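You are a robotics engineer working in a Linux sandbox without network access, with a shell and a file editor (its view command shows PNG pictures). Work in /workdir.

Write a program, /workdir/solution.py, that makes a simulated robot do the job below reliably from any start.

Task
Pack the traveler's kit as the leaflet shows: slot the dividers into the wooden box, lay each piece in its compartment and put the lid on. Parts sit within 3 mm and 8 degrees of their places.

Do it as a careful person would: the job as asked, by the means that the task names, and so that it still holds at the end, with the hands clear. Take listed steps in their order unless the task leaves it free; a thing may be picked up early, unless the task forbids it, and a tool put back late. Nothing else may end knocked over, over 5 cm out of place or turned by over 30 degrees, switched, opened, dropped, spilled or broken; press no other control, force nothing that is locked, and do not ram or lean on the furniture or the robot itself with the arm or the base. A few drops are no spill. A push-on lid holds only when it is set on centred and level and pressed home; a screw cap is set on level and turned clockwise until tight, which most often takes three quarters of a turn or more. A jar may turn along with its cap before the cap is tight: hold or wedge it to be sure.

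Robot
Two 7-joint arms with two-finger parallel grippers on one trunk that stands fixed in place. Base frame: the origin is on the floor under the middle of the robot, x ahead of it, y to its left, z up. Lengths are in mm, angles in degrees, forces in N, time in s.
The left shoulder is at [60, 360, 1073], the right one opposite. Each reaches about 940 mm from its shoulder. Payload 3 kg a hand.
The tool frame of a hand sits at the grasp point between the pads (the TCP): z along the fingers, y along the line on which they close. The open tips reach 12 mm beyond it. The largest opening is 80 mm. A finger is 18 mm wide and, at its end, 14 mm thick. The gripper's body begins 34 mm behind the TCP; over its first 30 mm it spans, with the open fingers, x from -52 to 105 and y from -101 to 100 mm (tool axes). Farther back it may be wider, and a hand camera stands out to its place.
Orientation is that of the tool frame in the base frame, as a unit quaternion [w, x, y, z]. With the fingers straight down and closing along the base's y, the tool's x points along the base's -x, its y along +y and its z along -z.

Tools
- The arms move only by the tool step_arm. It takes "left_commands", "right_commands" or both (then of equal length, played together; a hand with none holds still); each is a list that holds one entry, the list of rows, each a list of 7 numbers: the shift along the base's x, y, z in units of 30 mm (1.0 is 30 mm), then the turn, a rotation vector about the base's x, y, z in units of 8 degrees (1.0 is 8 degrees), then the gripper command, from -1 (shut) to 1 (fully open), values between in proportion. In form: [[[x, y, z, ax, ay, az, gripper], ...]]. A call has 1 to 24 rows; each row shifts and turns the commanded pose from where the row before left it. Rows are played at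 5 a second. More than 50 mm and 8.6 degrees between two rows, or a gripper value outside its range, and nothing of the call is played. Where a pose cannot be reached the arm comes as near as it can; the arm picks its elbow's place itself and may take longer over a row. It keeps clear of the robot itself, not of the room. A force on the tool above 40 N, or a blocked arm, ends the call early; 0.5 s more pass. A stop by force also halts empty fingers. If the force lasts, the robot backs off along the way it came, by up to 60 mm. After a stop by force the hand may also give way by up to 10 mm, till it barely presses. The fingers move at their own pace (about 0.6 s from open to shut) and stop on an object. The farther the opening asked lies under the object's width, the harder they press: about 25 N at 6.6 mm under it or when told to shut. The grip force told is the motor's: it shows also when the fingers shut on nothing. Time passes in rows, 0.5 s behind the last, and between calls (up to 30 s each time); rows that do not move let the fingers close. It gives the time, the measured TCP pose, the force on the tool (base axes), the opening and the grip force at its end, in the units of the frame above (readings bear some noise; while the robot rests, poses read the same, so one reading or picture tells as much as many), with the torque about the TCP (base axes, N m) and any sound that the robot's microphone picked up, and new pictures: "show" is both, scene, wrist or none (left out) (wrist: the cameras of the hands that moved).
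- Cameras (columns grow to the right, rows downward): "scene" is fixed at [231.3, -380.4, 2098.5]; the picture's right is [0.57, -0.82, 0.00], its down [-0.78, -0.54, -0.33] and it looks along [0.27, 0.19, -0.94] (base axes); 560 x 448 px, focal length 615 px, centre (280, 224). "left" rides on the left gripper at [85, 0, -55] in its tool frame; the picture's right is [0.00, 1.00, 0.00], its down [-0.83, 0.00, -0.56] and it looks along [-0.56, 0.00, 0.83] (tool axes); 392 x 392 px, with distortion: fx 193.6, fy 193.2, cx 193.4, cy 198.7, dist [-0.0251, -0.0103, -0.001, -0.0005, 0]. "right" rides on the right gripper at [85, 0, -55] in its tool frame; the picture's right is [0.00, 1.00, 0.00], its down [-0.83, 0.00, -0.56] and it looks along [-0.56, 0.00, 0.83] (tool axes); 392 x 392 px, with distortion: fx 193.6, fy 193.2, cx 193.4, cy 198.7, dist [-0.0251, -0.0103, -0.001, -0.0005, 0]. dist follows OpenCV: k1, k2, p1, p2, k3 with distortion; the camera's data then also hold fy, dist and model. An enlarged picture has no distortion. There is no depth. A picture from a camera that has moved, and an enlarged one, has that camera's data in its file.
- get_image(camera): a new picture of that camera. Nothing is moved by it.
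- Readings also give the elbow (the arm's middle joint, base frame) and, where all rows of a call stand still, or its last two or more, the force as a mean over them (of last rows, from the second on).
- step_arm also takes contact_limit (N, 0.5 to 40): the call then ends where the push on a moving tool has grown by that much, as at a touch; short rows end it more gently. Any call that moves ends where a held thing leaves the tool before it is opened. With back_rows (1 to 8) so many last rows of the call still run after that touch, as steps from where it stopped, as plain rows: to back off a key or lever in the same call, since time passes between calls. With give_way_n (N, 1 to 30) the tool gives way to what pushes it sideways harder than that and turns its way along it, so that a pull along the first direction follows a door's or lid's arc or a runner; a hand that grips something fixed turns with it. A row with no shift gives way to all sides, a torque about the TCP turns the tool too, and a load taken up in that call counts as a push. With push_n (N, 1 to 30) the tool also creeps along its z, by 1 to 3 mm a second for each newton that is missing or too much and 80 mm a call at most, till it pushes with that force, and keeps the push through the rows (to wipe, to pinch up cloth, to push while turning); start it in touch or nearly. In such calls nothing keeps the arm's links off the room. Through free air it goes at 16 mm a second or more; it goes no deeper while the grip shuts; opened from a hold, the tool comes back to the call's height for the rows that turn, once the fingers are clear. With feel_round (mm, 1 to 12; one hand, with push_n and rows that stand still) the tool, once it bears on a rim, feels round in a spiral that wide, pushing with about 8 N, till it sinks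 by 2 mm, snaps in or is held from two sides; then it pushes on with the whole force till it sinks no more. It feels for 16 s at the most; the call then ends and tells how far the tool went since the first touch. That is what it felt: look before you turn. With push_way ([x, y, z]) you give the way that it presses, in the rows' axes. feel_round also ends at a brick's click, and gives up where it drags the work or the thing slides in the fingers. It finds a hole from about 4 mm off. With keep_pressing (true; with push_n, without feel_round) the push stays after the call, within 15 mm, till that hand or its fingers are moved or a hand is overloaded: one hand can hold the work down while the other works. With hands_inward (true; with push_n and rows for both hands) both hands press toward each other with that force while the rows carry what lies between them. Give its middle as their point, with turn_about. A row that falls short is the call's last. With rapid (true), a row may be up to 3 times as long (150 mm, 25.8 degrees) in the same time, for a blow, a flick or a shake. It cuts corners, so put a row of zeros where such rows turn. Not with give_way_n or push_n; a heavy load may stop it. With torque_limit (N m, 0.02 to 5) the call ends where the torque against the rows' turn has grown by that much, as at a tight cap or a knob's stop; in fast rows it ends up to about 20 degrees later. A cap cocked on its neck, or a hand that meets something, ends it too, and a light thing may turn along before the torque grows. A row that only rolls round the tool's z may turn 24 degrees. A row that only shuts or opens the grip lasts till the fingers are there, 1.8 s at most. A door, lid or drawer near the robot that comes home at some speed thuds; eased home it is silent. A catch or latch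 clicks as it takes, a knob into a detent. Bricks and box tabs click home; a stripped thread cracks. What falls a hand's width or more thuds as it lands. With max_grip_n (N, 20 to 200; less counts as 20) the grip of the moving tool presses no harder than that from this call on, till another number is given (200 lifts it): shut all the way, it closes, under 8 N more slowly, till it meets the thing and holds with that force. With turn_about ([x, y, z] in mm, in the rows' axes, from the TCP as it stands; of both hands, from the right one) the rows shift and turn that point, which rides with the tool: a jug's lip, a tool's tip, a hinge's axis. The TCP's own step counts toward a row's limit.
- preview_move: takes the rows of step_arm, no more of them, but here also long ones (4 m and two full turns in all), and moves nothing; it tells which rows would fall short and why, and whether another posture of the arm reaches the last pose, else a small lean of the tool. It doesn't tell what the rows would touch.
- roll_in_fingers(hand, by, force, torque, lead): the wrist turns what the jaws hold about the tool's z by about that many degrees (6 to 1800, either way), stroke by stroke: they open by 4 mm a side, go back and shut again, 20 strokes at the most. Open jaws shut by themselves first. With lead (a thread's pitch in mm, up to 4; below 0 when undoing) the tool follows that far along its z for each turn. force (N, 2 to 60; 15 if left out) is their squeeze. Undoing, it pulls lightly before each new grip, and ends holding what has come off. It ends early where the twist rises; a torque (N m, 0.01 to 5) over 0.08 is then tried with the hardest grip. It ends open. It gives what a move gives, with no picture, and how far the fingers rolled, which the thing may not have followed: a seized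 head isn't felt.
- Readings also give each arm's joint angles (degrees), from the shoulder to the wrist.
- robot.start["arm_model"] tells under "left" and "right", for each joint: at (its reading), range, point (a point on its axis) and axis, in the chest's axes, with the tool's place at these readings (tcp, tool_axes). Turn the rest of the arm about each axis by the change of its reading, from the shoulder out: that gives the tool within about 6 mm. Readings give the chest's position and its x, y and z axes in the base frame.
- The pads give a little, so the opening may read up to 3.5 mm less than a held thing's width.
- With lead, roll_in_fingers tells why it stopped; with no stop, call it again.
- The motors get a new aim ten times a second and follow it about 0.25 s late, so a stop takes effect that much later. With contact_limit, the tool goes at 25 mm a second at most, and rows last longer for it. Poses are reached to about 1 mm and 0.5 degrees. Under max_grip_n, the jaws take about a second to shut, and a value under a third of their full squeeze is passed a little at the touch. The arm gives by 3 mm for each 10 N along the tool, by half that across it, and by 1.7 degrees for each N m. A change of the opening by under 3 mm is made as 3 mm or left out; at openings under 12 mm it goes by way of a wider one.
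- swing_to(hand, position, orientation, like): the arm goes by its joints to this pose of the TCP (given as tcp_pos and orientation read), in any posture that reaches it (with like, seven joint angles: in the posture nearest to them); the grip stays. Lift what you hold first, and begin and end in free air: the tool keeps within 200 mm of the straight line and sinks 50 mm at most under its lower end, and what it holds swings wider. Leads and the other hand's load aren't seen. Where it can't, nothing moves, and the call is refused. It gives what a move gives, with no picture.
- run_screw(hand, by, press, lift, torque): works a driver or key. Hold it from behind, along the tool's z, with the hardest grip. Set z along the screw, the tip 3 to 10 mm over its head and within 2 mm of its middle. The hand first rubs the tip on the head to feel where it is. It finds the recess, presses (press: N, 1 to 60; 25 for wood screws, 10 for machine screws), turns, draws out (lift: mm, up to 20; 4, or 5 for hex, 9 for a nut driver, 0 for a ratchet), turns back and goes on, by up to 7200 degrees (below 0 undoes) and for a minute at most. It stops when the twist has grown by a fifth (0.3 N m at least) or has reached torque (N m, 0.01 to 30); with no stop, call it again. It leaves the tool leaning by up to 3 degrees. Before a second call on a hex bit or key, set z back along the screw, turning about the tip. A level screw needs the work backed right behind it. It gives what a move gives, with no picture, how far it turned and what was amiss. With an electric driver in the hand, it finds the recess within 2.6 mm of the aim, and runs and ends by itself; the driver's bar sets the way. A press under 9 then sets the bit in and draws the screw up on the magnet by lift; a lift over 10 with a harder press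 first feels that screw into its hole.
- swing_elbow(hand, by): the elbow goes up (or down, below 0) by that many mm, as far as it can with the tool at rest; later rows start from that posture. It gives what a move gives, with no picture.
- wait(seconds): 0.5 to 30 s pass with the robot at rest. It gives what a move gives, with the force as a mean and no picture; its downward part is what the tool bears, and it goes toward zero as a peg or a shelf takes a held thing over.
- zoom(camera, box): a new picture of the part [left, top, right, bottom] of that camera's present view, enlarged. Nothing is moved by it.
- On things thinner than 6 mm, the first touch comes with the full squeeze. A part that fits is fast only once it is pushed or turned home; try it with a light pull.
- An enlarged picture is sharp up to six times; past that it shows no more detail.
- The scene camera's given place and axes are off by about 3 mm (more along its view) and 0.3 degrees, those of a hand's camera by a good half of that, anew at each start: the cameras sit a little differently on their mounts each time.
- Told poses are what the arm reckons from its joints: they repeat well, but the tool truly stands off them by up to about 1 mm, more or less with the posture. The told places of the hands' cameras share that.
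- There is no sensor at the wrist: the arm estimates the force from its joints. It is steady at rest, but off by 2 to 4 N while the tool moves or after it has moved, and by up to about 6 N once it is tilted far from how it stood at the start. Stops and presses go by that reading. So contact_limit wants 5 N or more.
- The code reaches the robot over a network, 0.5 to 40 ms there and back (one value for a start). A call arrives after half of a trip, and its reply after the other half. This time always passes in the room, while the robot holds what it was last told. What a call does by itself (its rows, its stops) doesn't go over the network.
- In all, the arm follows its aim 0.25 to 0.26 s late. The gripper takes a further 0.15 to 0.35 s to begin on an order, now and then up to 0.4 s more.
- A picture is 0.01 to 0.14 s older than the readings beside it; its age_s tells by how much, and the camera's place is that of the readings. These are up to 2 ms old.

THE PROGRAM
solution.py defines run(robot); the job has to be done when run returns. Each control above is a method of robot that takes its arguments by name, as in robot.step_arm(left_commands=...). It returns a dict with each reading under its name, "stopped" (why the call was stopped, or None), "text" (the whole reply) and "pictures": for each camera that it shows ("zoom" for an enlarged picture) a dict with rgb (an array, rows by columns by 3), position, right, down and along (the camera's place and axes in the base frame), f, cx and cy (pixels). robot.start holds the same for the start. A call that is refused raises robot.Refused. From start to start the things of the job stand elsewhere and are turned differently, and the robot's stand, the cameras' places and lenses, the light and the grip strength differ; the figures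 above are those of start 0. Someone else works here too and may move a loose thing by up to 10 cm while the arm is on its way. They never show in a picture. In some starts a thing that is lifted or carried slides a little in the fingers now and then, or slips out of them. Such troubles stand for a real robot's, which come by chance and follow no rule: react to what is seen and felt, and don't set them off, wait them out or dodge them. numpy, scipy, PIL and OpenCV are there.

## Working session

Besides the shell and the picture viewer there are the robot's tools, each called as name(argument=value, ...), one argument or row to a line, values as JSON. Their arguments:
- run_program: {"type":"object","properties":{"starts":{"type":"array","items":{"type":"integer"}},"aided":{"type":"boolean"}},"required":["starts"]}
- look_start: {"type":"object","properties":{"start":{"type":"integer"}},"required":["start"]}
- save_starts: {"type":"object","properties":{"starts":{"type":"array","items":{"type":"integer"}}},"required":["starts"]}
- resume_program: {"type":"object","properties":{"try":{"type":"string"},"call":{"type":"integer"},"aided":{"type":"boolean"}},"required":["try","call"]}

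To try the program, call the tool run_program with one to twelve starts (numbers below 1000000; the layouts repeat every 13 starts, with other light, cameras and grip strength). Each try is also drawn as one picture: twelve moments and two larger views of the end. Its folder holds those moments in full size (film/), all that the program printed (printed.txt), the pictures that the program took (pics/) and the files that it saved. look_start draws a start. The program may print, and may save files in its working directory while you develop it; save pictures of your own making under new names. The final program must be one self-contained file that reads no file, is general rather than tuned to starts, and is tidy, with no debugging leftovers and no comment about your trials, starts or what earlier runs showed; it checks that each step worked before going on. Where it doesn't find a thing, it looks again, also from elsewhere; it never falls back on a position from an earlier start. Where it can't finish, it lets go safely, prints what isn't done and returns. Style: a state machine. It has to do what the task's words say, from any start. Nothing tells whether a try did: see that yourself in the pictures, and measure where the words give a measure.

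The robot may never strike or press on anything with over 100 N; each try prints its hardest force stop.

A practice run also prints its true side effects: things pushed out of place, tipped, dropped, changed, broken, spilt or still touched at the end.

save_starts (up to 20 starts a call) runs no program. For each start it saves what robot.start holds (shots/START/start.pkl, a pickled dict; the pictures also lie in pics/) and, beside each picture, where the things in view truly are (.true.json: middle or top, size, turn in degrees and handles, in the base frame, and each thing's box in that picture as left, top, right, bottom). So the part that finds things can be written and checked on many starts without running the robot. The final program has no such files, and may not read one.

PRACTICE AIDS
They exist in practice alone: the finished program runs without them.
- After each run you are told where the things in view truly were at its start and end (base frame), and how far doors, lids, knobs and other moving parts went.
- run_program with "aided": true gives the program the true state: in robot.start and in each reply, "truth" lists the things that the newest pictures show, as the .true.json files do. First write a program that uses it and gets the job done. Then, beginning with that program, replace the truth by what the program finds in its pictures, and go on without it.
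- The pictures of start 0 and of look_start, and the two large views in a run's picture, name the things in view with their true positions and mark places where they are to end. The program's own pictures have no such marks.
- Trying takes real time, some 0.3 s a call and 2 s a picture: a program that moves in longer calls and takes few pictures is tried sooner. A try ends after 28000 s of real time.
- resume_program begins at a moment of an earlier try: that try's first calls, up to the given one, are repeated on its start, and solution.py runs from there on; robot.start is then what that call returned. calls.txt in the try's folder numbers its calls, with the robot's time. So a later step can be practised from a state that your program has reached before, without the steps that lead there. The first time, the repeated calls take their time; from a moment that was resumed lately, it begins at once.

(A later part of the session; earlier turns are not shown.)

```bash
cd /workdir && ls && wc -l dev/p?.py && cat dev/p5.py
```

```text
dev
dev_ctx10
dev_ctx11
dev_ctx12
dev_ctx13
dev_ctx14
dev_ctx3
dev_ctx4
dev_ctx5
dev_ctx6
dev_ctx7
dev_ctx8
dev_ctx9
final_v1.py.txt
final_v2.py.txt
pics
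runs
shots
solution.py
start0
view
   106 dev/p0.py
   175 dev/p1.py
   549 dev/p2.py
   528 dev/p3.py
   197 dev/p4.py
   782 dev/p5.py
  2337 total


# ---------------------------------------------------------------------------------- the job

PARK = {"left": (430, 430, 1050), "right": (480, -340, 1020)}
OUTLOOKS = [[(568, 37, 1085, 38), (673, -161, 1085, 18), (705, -382, 1085, -2)],
            [(560, 110, 1050, 25), (690, -40, 1050, 0), (720, -230, 1050, 10), (690, -380, 1050, -25)]]
SEARCH_ORDER = ["lid", "divider rest", "pink tickets", "stamp box", "teal tape", "red tape", "tree tin",
                "manila tags", "key rest", "bee tin"]
OFFER = frame((600, 30, 1010), -150, 0, -90)  # how the left hand holds a fallen divider out to the right one
REST_SLOTS, REST_FLOOR, KEY_BED = (34, 0, -34), 4, 11
UNDER_RIM = 30.0
SEEN = 0.45
MOST_SETBACKS, MOST_ATTEMPTS = 25, 16


def sideways(name, off):
    """How far a divider's worse end lies beside its slot."""
    return abs(off[1, 3]) + abs(off[1, 0]) * KINDS[name].size[0] / 2


def seated(name, held):
    """A thing's pose in the tool frame once the pads have centred and squared it."""
    held = held.copy()
    if not KINDS[name].round and name != "lid":
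        held = held @ frame(yaw=-wrap(np.degrees(np.arctan2(held[1, 0], held[1, 1])), 90))
    held[1, 3] = 0
    return held


class Packer:
    """The job as a state machine: each state is a method that returns the next one."""

    def __init__(self, robot):
        self.left, self.right = Arm(robot, "left"), Arm(robot, "right")
        self.arms = {"left": self.left, "right": self.right}
        self.arm = self.left
        self.world = None
        self.todo, self.unchecked, self.passed = list(PLACES), [], set()
        self.arranged, self.box_goal, self.to_clear = False, None, []
        self.name = self.move = self.deliver = None  # the thing at hand, its move and the state that ends this
        self.held = self.first_sight = self.taken_at = None
        self.left_at = {}  # where each thing last left the fingers
        self.hitches = 0  # setbacks since the held thing was taken
        self.setbacks, self.attempts, self.corrections, self.doubts = Counter(), Counter(), Counter(), Counter()

    # ---- moving and looking

    def park(self):
        self.arm.travel(upright(*PARK[self.arm.hand], 0))

    def use(self, hand):
        if self.arm is not self.arms[hand]:
            self.park()
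            self.arm = self.arms[hand]

    def vantage(self, point, height, beyond=45.0):
        """An upright pose within reach and clear of the wall from which the camera sees the point from above."""
        shoulder, yaw = SHOULDERS[self.arm.hand], bearing(self.arm.hand, point)
        far = np.linalg.norm(point[:2] - shoulder[:2])
        radius = min(far + beyond, 770)
        x, y, _ = shoulder + radius * heading(yaw)
        y = max(y, self.world.wall + 130)
        return upright(x, y, TABLE + max(height, 1.4 * (far - radius + 85) - 55), yaw)

    def screens(self, name):
        """What may hide part of that thing: the box, the dividers and a piece that lies on it."""
        hiding = ["box", *DIVIDERS, *self.on_top(name)]
        return [(pose, KINDS[other].blocks) for other, pose in self.world.poses.items()
                if other != name and other in hiding]

    def masked(self, view):
        """The view, less what the hand holds."""
        if self.held is not None:
            view.screens.append((self.arm.pose @ self.held, KINDS[self.name].blocks))
        return view

    def require(self, name, quality, claim="where it was"):
        """Insists that a fit bears the claim out; each time it did not, a little less will do."""
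        if quality < SEEN - 0.06 * min(self.doubts[name], 3):
            self.doubts[name] += 1
            raise Setback(f"the {name} is not {claim}")

    def packed(self):
        return [name for name in PLACES if name not in self.todo]

    def on_top(self, name):
        return [top for top in self.packed() if LIES_ON.get(top) == name]

    def set_box(self, pose):
        self.world.poses["box"] = laid_on(TABLE, pose)
        self.world.poses.update({name: self.world.place(name) for name in self.packed()})

    def check_box(self, shift=6.0, turn=3.0, leniency=-0.1):
        """Measures the box anew; returns its pose as the camera sees it."""
        fittings = [name for name in self.packed() if name in DIVIDERS]
        view = self.masked(self.arm.look())
        searches = (shift, turn, 2), (shift, turn, 0), (2, 1, 1)  # one alone may mix up the two edges of a wall
        fits = [fit([view], "box", self.world.poses["box"], *ranges, fittings=fittings) for ranges in searches]
        pose, quality = max(fits, key=lambda found: found[1])
        self.require("box", quality + leniency)
        self.set_box(pose)
        return pose

    def box_stands(self):
        """Whether the box still stands on the table, about where it did."""
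        try:
            self.check_box()
        except Setback:
            return False
        return True

    def calibrate_on(self, name, pose):
        """Finds how the camera sits on its mount; returns the pictures and the thing's pose."""
        spot = self.vantage(pose[:3, 3], 150, beyond=0)
        views = []
        for turn in (-50, 40, 130):
            self.arm.travel(upright(*spot[:2, 3], TABLE + 150, bearing(self.arm.hand, spot[:3, 3]) + turn))
            views.append(self.arm.look(corners_of(name, pose), 0.05))
        rough = [fit([view], name, pose, 14, 4, 6)[0] for view in views]
        pose = frame((*np.median([p[:2, 3] for p in rough], axis=0), pose[2, 3]), yaw_of(rough[1]))
        pose, mount, quality = calibrate(views, name, pose)
        if quality < 0.6:
            raise Setback(f"the {self.arm.hand} camera could not be checked on the {name}")
        self.arm.mount[:], self.arm.calibrated = mount, True
        return views, pose

    def find_borders(self, views):
        """Finds the table's wooden trim, in front and at the wall, and the foot of the leaflet."""
        self.right.cast[:] = table_cast(views)
        wood, white = colour_map(views, "wood", TABLE), colour_map(views, "white", TABLE)
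        near = border(wood, grid(span(500, 640, 2), [-150]), span(168, 192, 1), span(-250, 250, 10))
        right = border(wood, grid([720], span(-700, -440, 2)), [yaw_of(near) + 90], span(-130, 130, 5))
        far = border(white, grid(span(880, 1020, 2), span(-260, -60, 20)), span(-12, 12, 1), span(-170, 170, 5))
        self.world = World({}, {"near": near, "right": right, "far": far})
        self.right.wall = self.world.wall

    def find_box(self, views, before):
        """The box's pose, the right way round; before is where it last stood, if that is known."""
        fittings = [name for name in self.packed() if name in DIVIDERS]
        box, _ = search(views, KINDS["box"], self.world.inset > 0)
        box, quality = fit(views, "box", box, 14, 6, 4, fittings=fittings if before is None else ())
        if quality < SEEN:
            raise Setback("the box was not found")
        box = laid_on(TABLE, box)
        if before is not None:
            return same_way(box, before)
        close, box = self.calibrate_on("box", box)
        return box @ frame(yaw=180 * (end_sign(close, "box", box, [(box, WALLS)]) < 0))

    def find_dividers(self, views, rest, names):
        """Which of these dividers stand in which slot of their rest."""
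        best = (0, {})
        for turned in (rest, rest @ frame(yaw=90)):
            fits = {(name, slot): fit(views, name, turned @ frame((0, slot, REST_FLOOR)), 7, 3)
                    for name in names for slot in REST_SLOTS}
            for slots in itertools.permutations(REST_SLOTS, len(names)):
                chosen = {name: fits[name, slot] for name, slot in zip(names, slots)}
                merit = sum(chosen[name][1] * (1 + rank / 100) for rank, name in enumerate(names))  # last ones first
                best = max(best, (merit, chosen), key=lambda entry: entry[0])
        return {name: pose for name, (pose, quality) in best[1].items() if quality > SEEN - 0.05}

    def find_things(self, views, wanted, known):
        """Looks for each thing where it is known to have been, then all over the table."""
        poses, free = self.world.poses, np.uint8(self.world.inset > 0)
        paint(free, footprint("box", poses["box"], 8), 0)

        def confirm(name, guesses, least):
            merit = best = 0
            for count, (guess, match) in enumerate(guesses, 1):
                pose, quality = fit(views, name, guess, 6, 6 if KINDS[name].turn else 0)
                if quality > least and quality + match > merit:
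                    poses[name], merit, best = pose, quality + match, quality
                if count >= 3 and best > SEEN:
                    break
            if best:
                paint(free, footprint(name, poses[name], 10), 0)
            return bool(best)

        names = [name for name in SEARCH_ORDER if name in wanted or "rest" in name]
        stayed = [name for name in names if name in known and confirm(name, [(laid_on(TABLE, known[name]), 0)], 0.55)]
        for name in [name for name in names if name not in stayed]:
            confirm(name, likely_spots(views, name, free.copy()), 0.2)
        dividers = [name for name in DIVIDERS if name in wanted]
        if dividers and "divider rest" in poses:
            poses.update(self.find_dividers(views, poses["divider rest"], dividers))
        if "key" in wanted and "key rest" in poses:  # too thin to be seen from afar; a close look comes later
            set_aside = "key" in known and known["key"][2, 3] < TABLE + 3 and self.name != "key"
            poses["key"] = known["key"] if set_aside else shifted(poses["key rest"], KEY_BED * UP)

    def sight_area(self, name, spot, outline, aside, beyond):
        """Pictures, one from either side, of the area with that outline round the spot."""
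        views, height = [], 250 if name == "lid" else 190
        for side in (-aside, aside):
            self.arm.travel(self.vantage(apply(spot, (0, side, 0)), height, beyond))
            views.append(self.masked(self.arm.look(apply(spot, at_height(outline, 0)), 0)))
        return views

    def find_stray(self, name, last):
        """Looks closely round where a thing was last; it may have fallen on top of others."""
        last, others, screens = laid_on(TABLE, last), self.world.without(name), self.screens(name)
        views = self.sight_area(name, last, disc(KINDS[name].size[0] + 170), 45, 45)
        tries = rummage(views, name, last, np.maximum(others.relief(0) - 2, TABLE), screens)
        tries = rated(tries, views, name, others.poses, screens)
        if name in DIVIDERS:
            tries = sorted(tries + honed(tries, views, name, others.poses, screens), key=lambda found: -found[1])
        pose, quality = tries[0]
        if name in DIVIDERS and quality > SEEN - 0.1:  # so thin a thing's height takes a sharper, more slanting look
            views = self.sight_area(name, laid_on(pose[2, 3] + 11, pose), KINDS[name].outline(25), 80, 0)
            closer = honed(tries, views, name, others.poses, screens)[0]
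            pose, quality = closer if closer[1] > SEEN else tries[0]
            pose = pose if lies_flat(pose) else same_way(pose, last)
        if quality > SEEN:
            self.world.poses[name] = laid_on(TABLE, pose) if pose[2, 3] < TABLE + 3 and lean_of(pose) < 4 else pose
        return quality > SEEN

    def pinpoint(self, name, guess):
        """Looks closely at a thing, and wider if it lies well off the guess; returns its pose and fit."""
        screens = self.screens(name)
        view = self.arm.look(corners_of(name, guess), 0.25 if name in PIECES else 0.1)
        if lies_flat(guess):
            return fit([view], name, guess, 5, 3, screens=screens)
        if name in DIVIDERS and inside(self.world.poses["box"], guess):  # the walls hide its ends
            return fit([view], name, guess, (0, 6), 8, screens=screens)
        first = best_of([identify([view], name, guess, 7, screens)], [view], name, screens)
        if name not in PIECES or first[1] > 0.8:
            return first
        view = self.arm.look(corners_of(name, guess), 0.6)
        nearby = paint(np.zeros(SHAPE, np.uint8), apply(guess, at_height(oblong(36, 36), 0)), 1)
        found = same_way(search([view], KINDS[name], nearby > 0, guess[2, 3])[0], guess)
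        rough, _ = best_of([identify([view], name, at, 12, screens) for at in (guess, found)], [view], name, screens)
        view = self.arm.look(corners_of(name, rough), 0.25)
        second = best_of([identify([view], name, rough, 3, screens)], [view], name, screens)
        return first if first[1] > second[1] else second

    def inspect(self, name):
        """Goes to where a thing was last seen and finds how it lies."""
        self.arm.travel(self.vantage(self.world.poses[name][:3, 3], 140 if name in PIECES else 170))
        pose, quality = self.pinpoint(name, self.world.poses[name])
        self.require(name, quality)
        self.world.poses[name] = pose

    def sight_held(self, guess):
        """A view of the held thing, and its pose in the tool frame as seen there."""
        arm, name = self.arm, self.name
        view = arm.look(corners_of(name, arm.pose @ guess), 0.2)
        seen, quality = fit_held([view], name, arm.pose, guess)
        self.require(name, quality + 0.1, "seen in the fingers")
        return view, seen

    def follow_piece(self):
        """Takes note if the held piece has slid. Its depth is seen with a steady error, so only a change counts."""
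        first_view, first = self.first_sight
        view, seen = self.sight_held(first)
        slip = seen @ inverse(first)
        if "tin" in self.name:  # it only fits into its compartment as it was taken
            if self.doubts["seal"] < 3 and seal_moved(first_view, view, self.held):
                self.doubts["seal"] += 1
                raise Setback(f"the {self.name} has moved in the fingers")
        elif np.linalg.norm(slip[:3, 3]) > 1.5 or abs(rotation_vector(slip[:3, :3])[1]) > 3:
            self.held = seated(self.name, slip @ self.held)

    def follow_divider(self):
        """Takes note where the held divider's end is, right under the camera; returns how far it has sunk."""
        arm, (length, _, height), sunk = self.arm, KINDS[self.name].size, 0.0
        end = np.array([np.sign(self.held[0, 0]) * length / 2, 0, height])
        for window in (16, 7):
            view = arm.look(apply(arm.pose @ self.held, end + grid([-window, window], [0], [0])), 0.2)
            seen, quality = fit_held([view], self.name, arm.pose, self.held)
            if quality > SEEN - 0.1:
                along, _, sunk = apply(seen, end) - apply(self.held, end)
< truncated lines 302-493 >
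...etback("no way to the box was found")
        arm.opening = move.opening
        self.arm.travel(aloft(move.take))
        self.check_box(8, leniency=0.25)
        if arm.touch(move.take, 8) > 2.5 or not 3 < arm.grip(0) < 8:
            raise Setback("the fingers did not get the box's wall")
        arm.move(move.leave, 6, 1.5)
        arm.grip(move.opening)
        self.set_box(self.box_goal)
        self.box_goal = None
        self.arm.travel(self.vantage(self.world.poses["box"][:3, 3], 170, 0))
        self.check_box(15, 8)
        return self.choose

    def hover(self):
        """Goes over the thing at hand and sees once more that it is there; returns its pose and the tool's for it."""
        arm, name, move = self.arm, self.name, self.move
        pose = self.world.poses[name]
        arm.opening = max(move.opening, 40)
        self.arm.travel(aloft(shifted(move.take, 35 * UP)))
        view = arm.look(corners_of(name, pose), 0.25)
        shift, turn = (0, 5) if name in DIVIDERS else 5, 4 if KINDS[name].turn else 0
        seen, quality = fit([view], name, pose, shift, turn, screens=self.screens(name))
        self.require(name, quality + 0.1)
        if name in PIECES and end_sign([view], name, seen) < 0:
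            raise Setback(f"the {name} lies the other way round")
        arm.opening = move.opening
        take = seen @ inverse(pose) @ move.take
        arm.move(shifted(take, 18 * UP), 20)
        return seen, take

    def grasp(self):
        """Shuts the fingers on the thing at hand; returns its pose in the tool frame."""
        arm, name = self.arm, self.name
        seen, take = self.hover()
        if arm.touch(take, 10) > (4 if lies_flat(seen) else 2.5):
            raise Setback(f"the fingers met something on their way down to the {name}")
        if arm.grip(0) < 1:
            raise Setback(f"the fingers found no {name}")
        face = upper_face(seen) if lies_flat(seen) else frame()
        return seated(name, inverse(arm.pose) @ seen @ face) @ inverse(face)

    def fetch(self):
        """Grasps the thing at hand and lifts it."""
        arm, name, held = self.arm, self.name, self.grasp()
        if self.deliver == self.lay:
            self.first_sight = self.sight_held(held)
        self.held, self.taken_at, self.hitches = held, arm.pose, 0
        in_box = inside(self.world.poses["box"], self.world.poses.pop(name))
        arm.rise(15, 5)
        if name == "lid":  # it may hang aslant
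            arm.rise(45)
        if self.deliver == self.level and in_box and not self.box_stands():
            arm.touch(self.taken_at, 10)
            self.let_go(16)
            raise Setback(f"the {name} is wedged in the box")
        return self.deliver

    def hand_over(self):
        """Turns the fallen divider upright with the left hand, and has the right one take it from above."""
        left, right, name = self.left, self.right, self.name
        lay_at = self.taken_at @ self.held
        face, on_edge = lay_at @ upper_face(lay_at), left.width < 15
        if on_edge or lean_of(face) > 28:  # drawn off what it leans on, and tipped if need be, it falls flat
            away = unit(face[:3, 2] * (1, 1, 0))
            tip = -12 * on_edge * np.copysign(1, away @ self.taken_at[:3, 1])
            self.taken_at = shifted(self.taken_at, 14 * away + 3 * on_edge * UP) @ frame(roll=tip)
            return self.put_back
        left.travel(upright(*OFFER[:3, 3], -60), 25)
        left.swing(OFFER, left.joints)
        if (left.pose @ self.held)[2, 2] < 0:
            left.roll(-180)
        pinch, standing = self.move, left.pose @ self.held
        self.move = self.world.having(**{name: standing}).packing(name, giver=left.pose) or pinch
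        if self.move is pinch:
            raise Setback(f"no way to take the {name} over was found")
        self.arm, self.world.poses[name] = right, standing
        try:
            right.travel(shifted(self.move.take, 120 * UP))
            held = self.grasp()
        except Setback:
            right.grip(30)
            right.rise(120)
            self.move = pinch
            self.use("left")
            raise
        finally:
            del self.world.poses[name]
        left.grip(40, 3)
        self.held, self.taken_at = held, laid_on(lay_at[2, 3], lay_at) @ inverse(held)
        left.move(left.aim @ frame((0, 0, -120)), 25)
        right.move(shifted(right.aim, (0, -120, 0)), 25)
        left.travel(upright(*PARK["left"], 0))
        return self.level

    def drag(self):
        """Presses the fingertips on a piece and draws it along."""
        arm, name, move = self.arm, self.name, self.move
        pose = self.world.poses[name]
        arm.opening = move.opening
        self.arm.travel(shifted(move.take, 12 * UP))
        if not 1.5 < arm.touch(shifted(move.take, -12 * UP), 5, 3) < 16.5:
            raise Setback(f"the fingertips did not meet the {name}")
        arm.press(move.leave @ inverse(move.take) @ shifted(move.take, (arm.aim[2, 3] - move.take[2, 3]) * UP), 8)
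        self.world.poses[name] = laid_on(pose[2, 3], arm.pose @ inverse(move.take) @ pose)
        arm.rise(12, 6)
        return self.choose

    def hook(self):
        """Dips a finger into a tape's hole and draws the tape along."""
        arm, name, move = self.arm, self.name, self.move
        arm.opening = move.opening
        arm.travel(shifted(move.take, (HOOK + 10) * UP))
        if arm.touch(move.take, 5, 3) > HOOK / 2:
            raise Setback(f"the finger did not get into the {name}")
        arm.move(move.leave, 5)
        self.world.poses[name] = move.leave @ inverse(move.take) @ self.world.poses[name]
        arm.rise(HOOK + 10, 5)
        return self.choose

    def stage(self):
        """Sets the held piece down where it can be taken better."""
        arm, leave = self.arm, self.move.leave
        self.arm.travel(shifted(leave, 15 * UP), 25)
        arm.touch(shifted(leave, 0.5 * UP), 6)
        self.let_go(self.move.opening)
        self.world.poses[self.name] = laid_on(TABLE, self.world.poses[self.name])
        return self.choose

    def level(self):
        """Stands the held divider on a wall of the box: that squares it in the fingers and tells how low it hangs."""
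        self.attempts[self.name] += 1
        if self.attempts[self.name] > MOST_ATTEMPTS:
            return self.finish
        if self.attempts[self.name] > 2:  # an earlier attempt may have pushed the box
            self.above_slots()
            self.check_box(12, 5)
        place, box = self.place_of_held(), self.world.poses["box"]
        spots = grid([0], [-70.5, 70.5], [RIM]) if self.name == "long divider" else grid([-115.5, 115.5], [0], [RIM])
        wall = min((shifted(place, spot - place[:3, 3]) for spot in apply(box, spots)),
                   key=lambda wall: strain("right", self.tool_for(wall)) + reach_to(wall) / 1000)
        self.arm.travel(self.tool_for(wall, 28), 25)
        hang = self.arm.touch(self.tool_for(wall, -12), 12) - 12
        if not -8 < hang < 10:
            raise Setback(f"the {self.name} did not meet the box's wall")
        self.held = self.held @ frame((0, 0, -hang))
        return self.slot

    def slot(self):
        """Brings the held divider in askew, straightens it under the rim and lowers it into its slots."""
        arm, name, skew = self.arm, self.name, self.above_slots()
        if self.follow_divider() > 1.5:
            return self.level
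        self.check_box()
        place = self.place_of_held()
        arm.move(self.tool_for(place, 46, skew), 10, 4)
        if arm.touch(self.tool_for(place, UNDER_RIM, skew), 6) > 2:
            return self.level
        turns = skew * np.linspace(1, 0, 13) ** 1.5
        arm.follow([self.tool_for(place, UNDER_RIM, turn) for turn in turns])
        for aside in (0, 1.2, -1.2):
            if not self.line_up():
                break
            place = self.place_of_held() @ frame((0, aside, 0))
            arm.move(self.tool_for(place, 26))
            short = arm.touch(self.tool_for(place, -5), 9, 3) - 5
            if short > 3:
                arm.move(self.tool_for(place, UNDER_RIM), 5)
                if self.box_stands():
                    continue
                short = arm.touch(self.tool_for(place, -8), 20, 3) - 8  # it is stuck, and the box came up with it
            self.let_go(16)
            self.world.poses[name] = place
            if short < 3:
                self.done_with(name)
            return self.choose
        arm.follow([self.tool_for(self.place_of_held(), UNDER_RIM, turn) for turn in turns[::-1]])
        return self.level

    def lay(self):
        """Lowers the held piece into its compartment as far as the fingers fit, and lets it go."""
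        arm, name = self.arm, self.name
        self.arm.travel(aloft(self.tool_for(self.place_of_held())), 25)
        self.follow_piece()
        self.check_box()
        pose, place = arm.pose @ self.held, self.place_of_held()
        middle = apply(pose, (0, 0, KINDS[name].size[2] / 2))
        turn = wrap(yaw_of(place) - yaw_of(pose))
        release = frame(place[:3, 3], turn) @ frame(-middle) @ arm.pose
        release[:3, :3] = upright(0, 0, 0, twist_of(release))[:3, :3]
        release[2, 3] = place[2, 3] + KINDS[name].size[2] - HOLDS[name][0] + TIP + HOLDS[name][1]
        arm.move(shifted(release, (TABLE + RIM + TIP + 16 - release[2, 3]) * UP), 10)
        arm.touch(release, 6)
        self.let_go(KINDS[name].size[1] + 1.5 if name != "key" else 14)
        self.done_with(name)
        arm.rise(25, 10)
        return self.choose

    def verify(self):
        """Measures how a packed thing lies, and has it set right if it is off."""
        name = self.name = self.unchecked[0]
        self.arm.travel(aloft(self.arm.aim))
        self.arm.opening = 80
        self.arm.travel(self.vantage(self.world.place(name)[:3, 3], 140 if name in PIECES else 170))
        place = self.sight_place(name)
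        pose, quality = self.pinpoint(name, place)
        if quality < SEEN - 0.1:
            self.not_done(name)
            raise Setback(f"the {name} is not in its compartment")
        off = inverse(place) @ pose
        if name in DIVIDERS:
            error = sideways(name, off) / 4
        else:
            error = max(np.linalg.norm(off[:2, 3]) / 3, abs(yaw_of(off)) / 8 * ("tape" not in name))
        place, retake = self.world.place(name), name in DIVIDERS or name in LIES_ON
        self.world.poses[name], self.move = place @ off, None
        exacting = name in PIECES and self.corrections[name] < 3
        if error > ((0.7 if name in self.passed else 0.6) if exacting else 1):
            self.corrections[name] += 1
            if self.corrections[name] > MOST_ATTEMPTS / 2:
                return self.finish
            stubborn = "tin" in name and self.corrections[name] > 1  # a tin may follow the fingers' turn only in part
            turn = yaw_of(off) * (1 if "tape" in name else -1 if stubborn else 0)
            goals = between(place @ frame(yaw=turn), place @ off, 3)[:2]  # all the way, or else half of it
            self.move = self.world.packing(name) if retake else self.world.dragging(name, goals)
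        if self.move and retake:
            self.not_done(name)
        elif self.move:
            self.unchecked += self.on_top(name)
            return self.drag
        elif error > 1:
            raise Setback(f"the {name} can't be reached in its compartment")
        else:
            self.passed.add(self.unchecked.pop(0))
        return self.choose

    def fit_lid(self):
        """Lowers the lid onto the box till it is felt to be home."""
        arm = self.arm
        for _ in range(3):
            self.arm.travel(self.world.peephole(arm.hand, self.tool_for(self.place_of_held(), 35), self.held), 20)
            self.held = self.sight_held(self.held)[1]
            self.check_box(12, 5)
            place = self.place_of_held()
            arm.move(self.tool_for(place, 16), 15)
            arm.move(self.tool_for(place, 11), 15)
            if arm.touch(self.tool_for(place, -4), 9, 3) - 4 < 2:
                self.let_go(self.move.opening)
                self.world.poses["lid"] = place
                return self.verify_lid
            arm.move(self.tool_for(place, 20), 5)
        raise Setback("the lid did not go home")

    def verify_lid(self):
        """Sees whether the lid lies level on the box; if not, it is taken up again."""
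        arm, place = self.arm, self.world.poses["lid"]
        arm.rise(30, 10)
        arm.opening = 80
        self.arm.travel(self.vantage(place[:3, 3], 190, 0))
        pose, quality = fit([arm.look(corners_of("lid", place), 0.1)], "lid", place, 6, 3, 7, 3)
        off = inverse(place) @ pose
        if quality < SEEN:
            raise Setback("the lid is not on the box")
        self.world.poses["lid"] = pose
        if off[2, 3] < 3 and lean_of(off) < 1.5:
            self.todo.remove("lid")
        return self.choose

    def seek_lid(self):
        """Looks for a lid that has come down on the box or beside it; the box itself may then be hidden."""
        last = self.world.poses["lid"]
        self.arm.opening = 80
        if self.find_stray("lid", last):
            return self.choose
        self.world.poses["lid"] = laid_on(TABLE, last)
        return self.survey

    def put_back(self):
        self.set_down()
        return self.survey

    def recover(self):
        """Gets clear after a setback, and finds out whether the fingers still hold their thing."""
        arm, name = self.arm, self.name
        self.setbacks[name] += 1
        excess = sum(self.setbacks.values()) - MOST_SETBACKS
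        if excess > 0:
            return self.finish if excess < 3 else None
        if self.held is not None and arm.grip(0, 3) < 1:
            self.let_go(self.move.opening)
            if name in PIECES and np.linalg.norm((self.world.poses[name] - self.world.place(name))[:2, 3]) < 25:
                self.done_with(name)
                return self.choose
        if self.held is None:
            arm.grip(max(arm.width + 8, arm.opening) if arm.opening < 1 else arm.opening)
        arm.move(aloft(arm.aim), 10)
        if self.held is None:
            return self.survey
        self.hitches += 1
        return self.survey if name in DIVIDERS and arm is self.right else self.put_back

    def finish(self):
        """Frees the hand and takes it out of the way."""
        if self.held is not None:
            self.set_down()
        self.park()
        return None


def run(robot):
    packer = Packer(robot)
    state = packer.begin
    while state:
        try:
            state = state()
        except (Setback, robot.Refused) as setback:
            print(f"Setback: {setback}.")
            state = packer.recover
    if packer.todo or packer.unchecked:
        print("Not done:", ", ".join(packer.unchecked + packer.todo))
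```

```bash
cd /workdir && cat dev/p0.py dev/p1.py
```

```text
"""Packs the traveler's kit: dividers into the box, each piece into its compartment, lid on.

Lengths are in mm and angles in degrees. A pose is a 4 x 4 matrix in the base frame; a thing's
own frame lies in the middle of its underside, with x along its length.
"""
import copy
import itertools
from collections import Counter
from contextlib import suppress
from dataclasses import dataclass

import cv2
import numpy as np
from scipy.spatial.transform import Rotation

TABLE = 740.0
UP = np.array([0.0, 0.0, 1.0])


# --------------------------------------------------------------------------------- geometry

def frame(position=(0, 0, 0), yaw=0.0, pitch=0.0, roll=0.0):
    pose = np.eye(4)
    pose[:3, :3] = Rotation.from_euler("ZYX", [yaw, pitch, roll], degrees=True).as_matrix()
    pose[:3, 3] = position
    return pose


def shifted(pose, by):
    """The pose moved along the base's axes."""
    pose = pose.copy()
    pose[:3, 3] += by
    return pose


def apply(pose, points):
    return np.asarray(points, float) @ pose[:3, :3].T + pose[:3, 3]


def inverse(pose):
    return np.linalg.inv(pose)


def yaw_of(pose):
    return float(np.degrees(np.arctan2(pose[1, 0], pose[0, 0])))


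def laid_on(z, pose):
    """The pose made level, at that height."""
    return frame((*pose[:2, 3], z), yaw_of(pose))


def same_way(pose, other):
    """The pose, turned end for end if it then points more like the other."""
    return pose @ frame(yaw=180 * (pose[:3, 0] @ other[:3, 0] < 0))


def lean_of(pose):
    return float(np.degrees(np.arccos(np.clip(abs(pose[2, 2]), 0, 1))))


def wrap(angle, period=360.0):
    return (angle + period / 2) % period - period / 2


def heading(angle):
    angle = np.radians(angle)
    return np.stack([np.cos(angle), np.sin(angle), 0 * angle], -1)


def rotation_vector(matrix):
    return Rotation.from_matrix(matrix).as_rotvec(degrees=True)


def turn_from(start, end):
    """The rotation vector, in the base's axes, that leads from one pose to the other."""
    return rotation_vector(end[:3, :3] @ start[:3, :3].T)


def rotation_matrix(vector):
    return Rotation.from_rotvec(vector, degrees=True).as_matrix()


def unit(vectors):
    return vectors / np.maximum(np.linalg.norm(vectors, axis=-1, keepdims=True), 1e-9)


def grid(*axes):
    return np.stack(np.meshgrid(*axes, indexing="ij"), -1).reshape(-1, len(axes)).astype(float)


def span(low, high, step):
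    return np.linspace(low, high, int(np.ceil(abs(high - low) / step)) + 1)


def oblong(length, width, x=0.0, y=0.0):
    return np.array([[-1, -1], [1, -1], [1, 1], [-1, 1]]) * [length / 2, width / 2] + [x, y]


def disc(diameter, x=0.0, y=0.0):
    return heading(np.arange(0, 360, 7.5))[:, :2] * diameter / 2 + [x, y]


def at_height(outline, z):
    return np.column_stack([outline, np.full(len(outline), float(z))])


# ------------------------------------------------------------------------------- the things

def rim(outline, z, step, side=1, face=1):
    """Edge points round an outline, as rows of point, tangent and the normals of the two faces there.

    side is 1 for an outer wall and -1 for an inner one; face is 1 for a top edge and -1 for a foot.
    """
    legs = np.roll(outline, -1, axis=0) - outline
    ends = np.concatenate([[0], np.cumsum(np.linalg.norm(legs, axis=1))])
    if len(outline) == 4:
        way = np.concatenate([np.linspace(a, b, 2 * max(int((b - a) / step), 4) + 1)[1::2]
                              for a, b in zip(ends, ends[1:])])
    else:
        way = np.arange(step / 2, ends[-1], step)
    leg = np.searchsorted(ends, way) - 1
    tangents = unit(legs[leg])
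    points = outline[leg] + tangents * (way - ends[leg])[:, None]
    return np.hstack([at_height(points, z), at_height(tangents, 0),
                      at_height(side * tangents[:, ::-1] * [1, -1], 0), at_height(0 * points, face)])


def prism(outline, height, step):
    """The edges of a body that stands on this outline."""
    edges = [rim(outline, height, step), rim(outline, 0, 2 * step, face=-1)]
    if len(outline) == 4:
        edges += [[[x, y, z, *UP, np.sign(x), 0, 0, 0, np.sign(y), 0]]
                  for x, y in outline for z in np.linspace(2, height - 2, 6)]
    return np.vstack(edges)


def block(length, width, top, x=0.0, y=0.0, bottom=0.0):
    return x, y, length, width, bottom, top


@dataclass
class Kind:
    """What a thing looks like.

    patches: (outline, colour, weight) in the plane at the height face; each is painted over those before.
    turn: the turn after which the patches repeat, 0 for a round thing.
    marks: lines of points across a detail that tells one end from the other.
    golden: whether it glints, so that its edges are told by their yellow alone.
    """
    size: tuple
    edges: np.ndarray
    face: float
    patches: list
    turn: float = 180.0
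    round: bool = False
    blocks: list = None
    marks: list = ()
    golden: bool = False

    def __post_init__(self):
        self.blocks = self.blocks or [block(*self.size)]

    def outline(self, margin=0.0):
        length, width = self.size[0] + 2 * margin, self.size[1] + 2 * margin
        return disc(length) if self.round else oblong(length, width)


def flat_piece(size, colour, edges=(), patches=(), marks=()):
    outline = oblong(*size[:2])
    return Kind(size, np.vstack([prism(outline, size[2], 1.5), *edges]), size[2],
                [(oblong(size[0] + 18, size[1] + 18), colour, -1), (outline, colour, 1), *patches], marks=marks)


def tape(colour):
    edges = np.vstack([prism(disc(35.2), 15, 1.2), rim(disc(25), 15, 1.2, side=-1)])
    patches = [(disc(52), colour, -1), (disc(35), colour, 1.2), (disc(22), colour, -0.4)]
    return Kind((35, 35, 15), edges, 15, patches, turn=0, round=True)


SEAL = np.interp(np.arange(360), np.arange(0, 360, 6), [  # a wax seal's radius, degree by degree
    174, 174, 173, 170, 168, 166, 165, 164, 164, 164, 164, 164, 163, 162, 161, 161, 161, 162, 163, 166,
    168, 170, 171, 171, 169, 167, 163, 160, 157, 155, 156, 162, 170, 177, 179, 174, 169, 166, 164, 164,
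    164, 164, 165, 166, 167, 168, 167, 167, 165, 163, 160, 158, 157, 157, 158, 161, 164, 168, 171, 173,
], period=360) / 10


def tin(colour):
    seal = heading(np.arange(0, 360, 6))[:, :2] * SEAL[::6, None]
    edges = np.vstack([prism(disc(39.7), 12.5, 1.5), rim(seal, 14, 0.8)])
    return Kind((40, 40, 16), edges, 14, [(disc(50), colour, -1.3), (disc(32), colour, 1)], turn=0, round=True)


def divider(length, notches=()):
    patches = [(oblong(length + 14, 20), "wood", -1), (oblong(length, 5), "wood", 1)]
    return Kind((length, 3, 22), prism(oblong(length, 3), 22, 1.5), 22, patches,
                marks=[grid(span(x - 5, x + 5, 0.4), [0], [22]) for x in notches])


def key():
    bow = disc(1) * [15.4, 18] + [30.1, 0]
    hole = disc(1)[::-1] * [9.2, 12.2] + [30.1, 0]
    shaft, bit = rim(oblong(49, 3.9, -13.4), 2.2, 1.2), rim(oblong(6.8, 5.8, -31.1, -4.9), 4, 1)
    edges = np.vstack([shaft[shaft[:, 6] < 0.5], bit[bit[:, 7] < 0.5], rim(bow, 2.2, 1), rim(hole, 2.2, 1)])
    patches = [(oblong(92, 30), "wood", -1), (oblong(76, 5), "wood", 1), (bow, "wood", 1), (hole, "wood", -1)]
    return Kind((76, 18, 4.5), edges, 2.2, patches, turn=360, golden=True,
                blocks=[block(76, 5, 4.5), block(16, 19, 4, 30.1), block(8, 7, 4.5, -31, -5)])


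FLOOR, RIB_TOP, RIM, LIP = 5.0, 26.0, 40.0, 6.0
CROSS_SLOTS = (-45.0, 24.0)
WALLS = [block(237, 6, RIM, 0, 70.5), block(237, 6, RIM, 0, -70.5),
         block(6, 147, RIM, 115.5), block(6, 147, RIM, -115.5)]
RIBS = [block(12, 5, RIB_TOP, x, y) for x in CROSS_SLOTS for y in (-65, 65)]
RIBS += [block(5, 12, RIB_TOP, x) for x in (-110, 110)]
KNOB, KNOB_TOP = 22.0, 32.0

KINDS = {
    "box": Kind((237, 147, RIM),
                np.vstack([rim(oblong(237, 147), RIM, 4), rim(oblong(225, 135), RIM, 4, side=-1),
                           rim(oblong(225, 135), FLOOR, 7, side=-1, face=-1), rim(oblong(237, 147), 0, 7, face=-1)]),
                20, [(oblong(275, 185), "red", -1), (oblong(222, 132), "red", 1.4)],
                blocks=[*WALLS, *RIBS, block(237, 147, FLOOR)],
                marks=[grid(span(x - 8, x + 8, 0.5), [y], [RIB_TOP]) for x in CROSS_SLOTS for y in (-64.5, 64.5)]),
    "lid": Kind((237, 147, 11), np.vstack([rim(oblong(237, 147), 11, 4), rim(oblong(214, 124), 11, 4)]),
                11, [(oblong(262, 172), "wood", -0.5), (oblong(237, 147), "wood", 1), (oblong(214, 124), "wood", -0.5),
                     (oblong(214, 124), "white", 0.5)],
                blocks=[block(237, 147, 11), block(KNOB, KNOB, KNOB_TOP)]),
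    "divider rest": Kind((110, 100, 12),
                         np.vstack([rim(oblong(110, 100), 4, 3), rim(oblong(12, 100, -40), 12, 3),
                                    rim(oblong(12, 100, 40), 12, 3)]),
                         8, [(oblong(140, 130), "wood", -1), (oblong(110, 100), "wood", 1.2)],
                         blocks=[block(110, 100, 4), block(12, 100, 12, -40), block(12, 100, 12, 40)]),
    "key rest": Kind((70, 32, 11),
                     np.vstack([rim(oblong(70, 32), 3, 2), rim(oblong(8, 31, -27), 11, 2),
                                rim(oblong(8, 31, 27), 11, 2)]),
                     7, [(oblong(92, 52), "wood", -1), (oblong(70, 32), "wood", 1)],
                     blocks=[block(70, 32, 3), block(8, 32, 11, -27), block(8, 32, 11, 27)]),
    "long divider": divider(224, CROSS_SLOTS),
    "first short divider": divider(134),
    "second short divider": divider(134),
    "bee tin": tin("wood"),
    "tree tin": tin("green"),
    "teal tape": tape("teal"),
    "stamp box": flat_piece((46, 33, 15.7), "blue", [rim(oblong(19.1, 25.1, x), 16, 2) for x in (-10.6, 10.6)],
                            [(oblong(39, 24), "blue", -0.3)]),
    "pink tickets": flat_piece((63.6, 31.6, 16), "pink", marks=[grid([x], span(-8, 8, 0.4), [16]) for x in (-24, -23)]),
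    "manila tags": flat_piece((70, 35, 14.7), "yellow", marks=[grid([-27], span(-7, 7, 0.4), [15])]),
    "red tape": tape("red"),
    "key": key(),
}

PLACES = {  # in the box's frame, in the leaflet's order
    "long divider": frame((0, 0, FLOOR)),
    "first short divider": frame((CROSS_SLOTS[0], 0, FLOOR), 90),
    "second short divider": frame((CROSS_SLOTS[1], 0, FLOOR), 90),
    "bee tin": frame((-79.5, 34.5, FLOOR)),
    "tree tin": frame((-79.5, -34.5, FLOOR)),
    "teal tape": frame((-10.5, 34.5, FLOOR)),
    "stamp box": frame((-10.5, -34.5, FLOOR)),
    "pink tickets": frame((69, 34.5, FLOOR)),
    "manila tags": frame((69, -34.5, FLOOR)),
    "red tape": frame((-10.5, 34.5, FLOOR + 15)),
    "key": frame((69, -34.5, FLOOR + 14.7)),
    "lid": frame((0, 0, RIM - LIP)),
}
DIVIDERS = list(PLACES)[:3]
PIECES = list(PLACES)[3:-1]
NOTCHES = {name: [(x, 17) for x in CROSS_SLOTS] if name == "long divider" else [(0, 5)] for name in DIVIDERS}
LIES_ON = {"red tape": "teal tape", "key": "manila tags"}



def lies_flat(pose):
    """Whether a divider at this pose lies or leans on a face rather than standing on its edge."""
    return abs(pose[2, 1]) > 0.5


def upper_face(pose):
    """The middle of a flat divider's upper face, in its own frame and with z pointing out of it."""
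    return frame((0, 1.5 * np.sign(pose[2, 1]), 11), roll=-90 * np.sign(pose[2, 1]))
```

```bash
cd /workdir && sed -n 296,500p dev/p5.py
```

```text
        if name in PIECES:
            view = self.arm.look(apply(box @ frame((*PLACES[name][:2, 3], RIM)), at_height(oblong(96, 80), 0)), 0.05)
            closer, quality = fit([view], "box", box, 2, 0, fittings=DIVIDERS)
            box = closer if quality > SEEN else box
        return box @ PLACES[name]

    def tool_for(self, place, height=0.0, turn=0.0):
        """The tool's pose with the held thing so high over its place, and turned."""
        return place @ frame((0, 0, height), turn) @ inverse(self.held)

    def place_of_held(self):
        """The held thing's place, the way round that was planned."""
        places = [self.world.place(self.name) @ frame(yaw=yaw) for yaw in own_turns(self.name)]
        return min(places, key=lambda place: abs(wrap(yaw_of(place) - yaw_of(self.move.leave @ self.held))))

    def let_go(self, opening):
        self.world.poses[self.name] = self.left_at[self.name] = self.arm.pose @ self.held
        self.held = None
        self.arm.grip(opening, 3)

    def set_down(self):
        """Returns the held thing to where it was taken."""
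        arm = self.arm
        for aside in (0, 1.2, -1.2):
            spot = self.taken_at @ frame((0, aside, 0))
            self.arm.travel(shifted(spot, 20 * UP), 25)
            if arm.touch(spot, 8) < 4:
                break
        self.let_go(self.move.opening)

    def done_with(self, name):
        """Counts a thing as packed but not yet checked; before the lid goes on, all pieces are checked again."""
        self.todo.remove(name)
        self.unchecked.insert(0, name)
        if self.todo == ["lid"]:
            self.unchecked += [other for other in PIECES[::-1] if other not in (name, "teal tape")]
        self.set_box(self.world.poses["box"])

    def not_done(self, name):
        self.unchecked = []
        self.passed.discard(name)
        self.todo = [other for other in PLACES if other in self.todo or other == name]

    # ---- states

    def begin(self):
        self.use("right")
        return self.survey

    def survey(self):
        """Finds the table's borders and all things that are not yet packed."""
        if self.name == "lid" and self.world.poses.get("lid", frame())[2, 3] > TABLE + 5:
            return self.seek_lid
        if self.held is None:
            self.use("right")
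            self.arm.opening = 80
        name, known, views = self.name, self.world.poses if self.world else {}, []
        wanted = [other for other in self.todo if self.held is None or other != name]
        for outlooks in OUTLOOKS:
            for outlook in outlooks:
                self.arm.travel(upright(*outlook))
                views.append(self.masked(self.arm.zoom(78, 0, 230)))
            if not known:
                self.find_borders(views)
            box = self.find_box(views, known.get("box"))
            if not known:  # more exactly, now that the camera's mount is known
                self.find_borders(views)
            self.world.poses = {}
            self.set_box(box)
            self.find_things(views, wanted, known)
            for other in [other for other in wanted if other in known and other in (name, *DIVIDERS)]:
                if other in DIVIDERS and other in self.left_at:
                    self.find_stray(other, self.left_at[other])
                elif other == "key" or other not in self.world.poses:
                    self.find_stray(other, known[other])
                elif other == name != "lid" and self.setbacks[name] > 2:  # it may not lie as things do at first
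                    self.find_stray(name, self.world.poses[name])
            known = {**known, **self.world.poses}
            missing = [other for other in wanted if other not in self.world.poses]
            if not missing:
                break
        else:
            self.world.poses = known
            raise Setback(f"the {missing[0]} was not found")
        if "long divider" in wanted:
            self.inspect("long divider")
        self.arranged = False
        if self.held is None:
            return self.choose
        within_reach = np.isfinite(strain(self.arm.hand, self.tool_for(self.place_of_held())))
        return self.deliver if within_reach and self.hitches < 3 else self.put_back

    def choose(self):
        """Picks the next step and the thing for it."""
        if self.unchecked:
            return self.verify
        if not self.todo:
            return self.finish
        if not self.arranged:
            self.arranged, self.box_goal, self.to_clear = True, None, []
            if not self.world.serves(self.todo, 2):
                plan = self.world.box_goal(self.todo) or self.world.box_goal(self.todo[:1])
                self.box_goal, self.to_clear = plan or (None, [])
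        if self.box_goal is not None and not self.to_clear:
            return self.slide_box
        clearing = bool(self.to_clear)
        self.name = self.to_clear.pop(0) if clearing else self.todo[0]
        self.attempts[self.name] += 1
        if self.attempts[self.name] > MOST_ATTEMPTS:
            return self.finish
        if self.name != "lid":
            self.inspect(self.name)
        return self.plan_clearing if clearing else self.plan_packing

    def plan_packing(self):
        """Finds a way to take the thing straight to its place."""
        name = self.name
        self.move = self.world.packing(name)
        if not self.move:
            return self.plan_clearing
        self.use(self.move.hand)
        if name == "lid" and not self.arm.calibrated:
            self.world.poses[name] = self.calibrate_on(name, self.world.poses[name])[1]
            return self.plan_packing
        if name in DIVIDERS:
            self.deliver = self.hand_over if lies_flat(self.world.poses[name]) else self.level
        else:
            self.deliver = self.fit_lid if name == "lid" else self.lay
        return self.fetch

    def plan_clearing(self):
        """Finds a way to get a piece to a better spot, or names another that has to go first."""
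        name, world = self.name, self.world
        if name in PIECES and not inside(world.poses["box"], world.poses[name]):
            self.move = world.staging(name, self.box_goal)
            if self.move:
                self.deliver = self.stage
                return self.fetch
            ways = world.fetching(name)
            if not ways and self.box_goal is None and self.doubts["room"] < 2 and world.without("box").fetching(name):
                self.doubts["room"] += 1
                self.box_goal, self.to_clear = world.box_goal(self.todo, name) or (None, [])
                if self.box_goal is not None:
                    return self.choose
            self.move = world.pulling(name) if not ways or self.doubts["way"] else None
            if self.move:
                self.arranged = self.box_goal is None
                return self.hook if "tape" in name else self.drag
        if name == "first short divider" and world.packing(twin := "second short divider"):
            world.poses[name], world.poses[twin] = world.poses[twin], world.poses[name]
            self.left_at[twin] = self.left_at.pop(name, world.poses[twin])
            return self.choose
        blocker = world.blocker(name)
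        if not blocker:
            self.doubts["way"] += 1
            raise Setback(f"no way to the {name} was found")
        self.to_clear[:0] = [blocker, name] if self.box_goal is not None else [blocker]
        return self.choose

    def slide_box(self):
        """Pulls the box by a wall to where all its places can be reached."""
        self.use("right")
        arm = self.arm
        self.arm.travel(self.vantage(self.world.poses["box"][:3, 3], 170, 0))
        self.check_box()
        move = self.world.sliding(self.box_goal)
        if not move:
            raise Setback("no way to the box was found")
        arm.opening = move.opening
        self.arm.travel(aloft(move.take))
        self.check_box(8, leniency=0.25)
        if arm.touch(move.take, 8) > 2.5 or not 3 < arm.grip(0) < 8:
            raise Setback("the fingers did not get the box's wall")
        arm.move(move.leave, 6, 1.5)
        arm.grip(move.opening)
        self.set_box(self.box_goal)
        self.box_goal = None
        self.arm.travel(self.vantage(self.world.poses["box"][:3, 3], 170, 0))
        self.check_box(15, 8)
        return self.choose

    def hover(self):
        """Goes over the thing at hand and sees once more that it is there; returns its pose and the tool's for it."""
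        arm, name, move = self.arm, self.name, self.move
        pose = self.world.poses[name]
        arm.opening = max(move.opening, 40)
        self.arm.travel(aloft(shifted(move.take, 35 * UP)))
        view = arm.look(corners_of(name, pose), 0.25)
        shift, turn = (0, 5) if name in DIVIDERS else 5, 4 if KINDS[name].turn else 0
        seen, quality = fit([view], name, pose, shift, turn, screens=self.screens(name))
        self.require(name, quality + 0.1)
        if name in PIECES and end_sign([view], name, seen) < 0:
            raise Setback(f"the {name} lies the other way round")
        arm.opening = move.opening
        take = seen @ inverse(pose) @ move.take
        arm.move(shifted(take, 18 * UP), 20)
        return seen, take

    def grasp(self):
        """Shuts the fingers on the thing at hand; returns its pose in the tool frame."""
        arm, name = self.arm, self.name
        seen, take = self.hover()
        if arm.touch(take, 10) > (4 if lies_flat(seen) else 2.5):
            raise Setback(f"the fingers met something on their way down to the {name}")
        if arm.grip(0) < 1:
```

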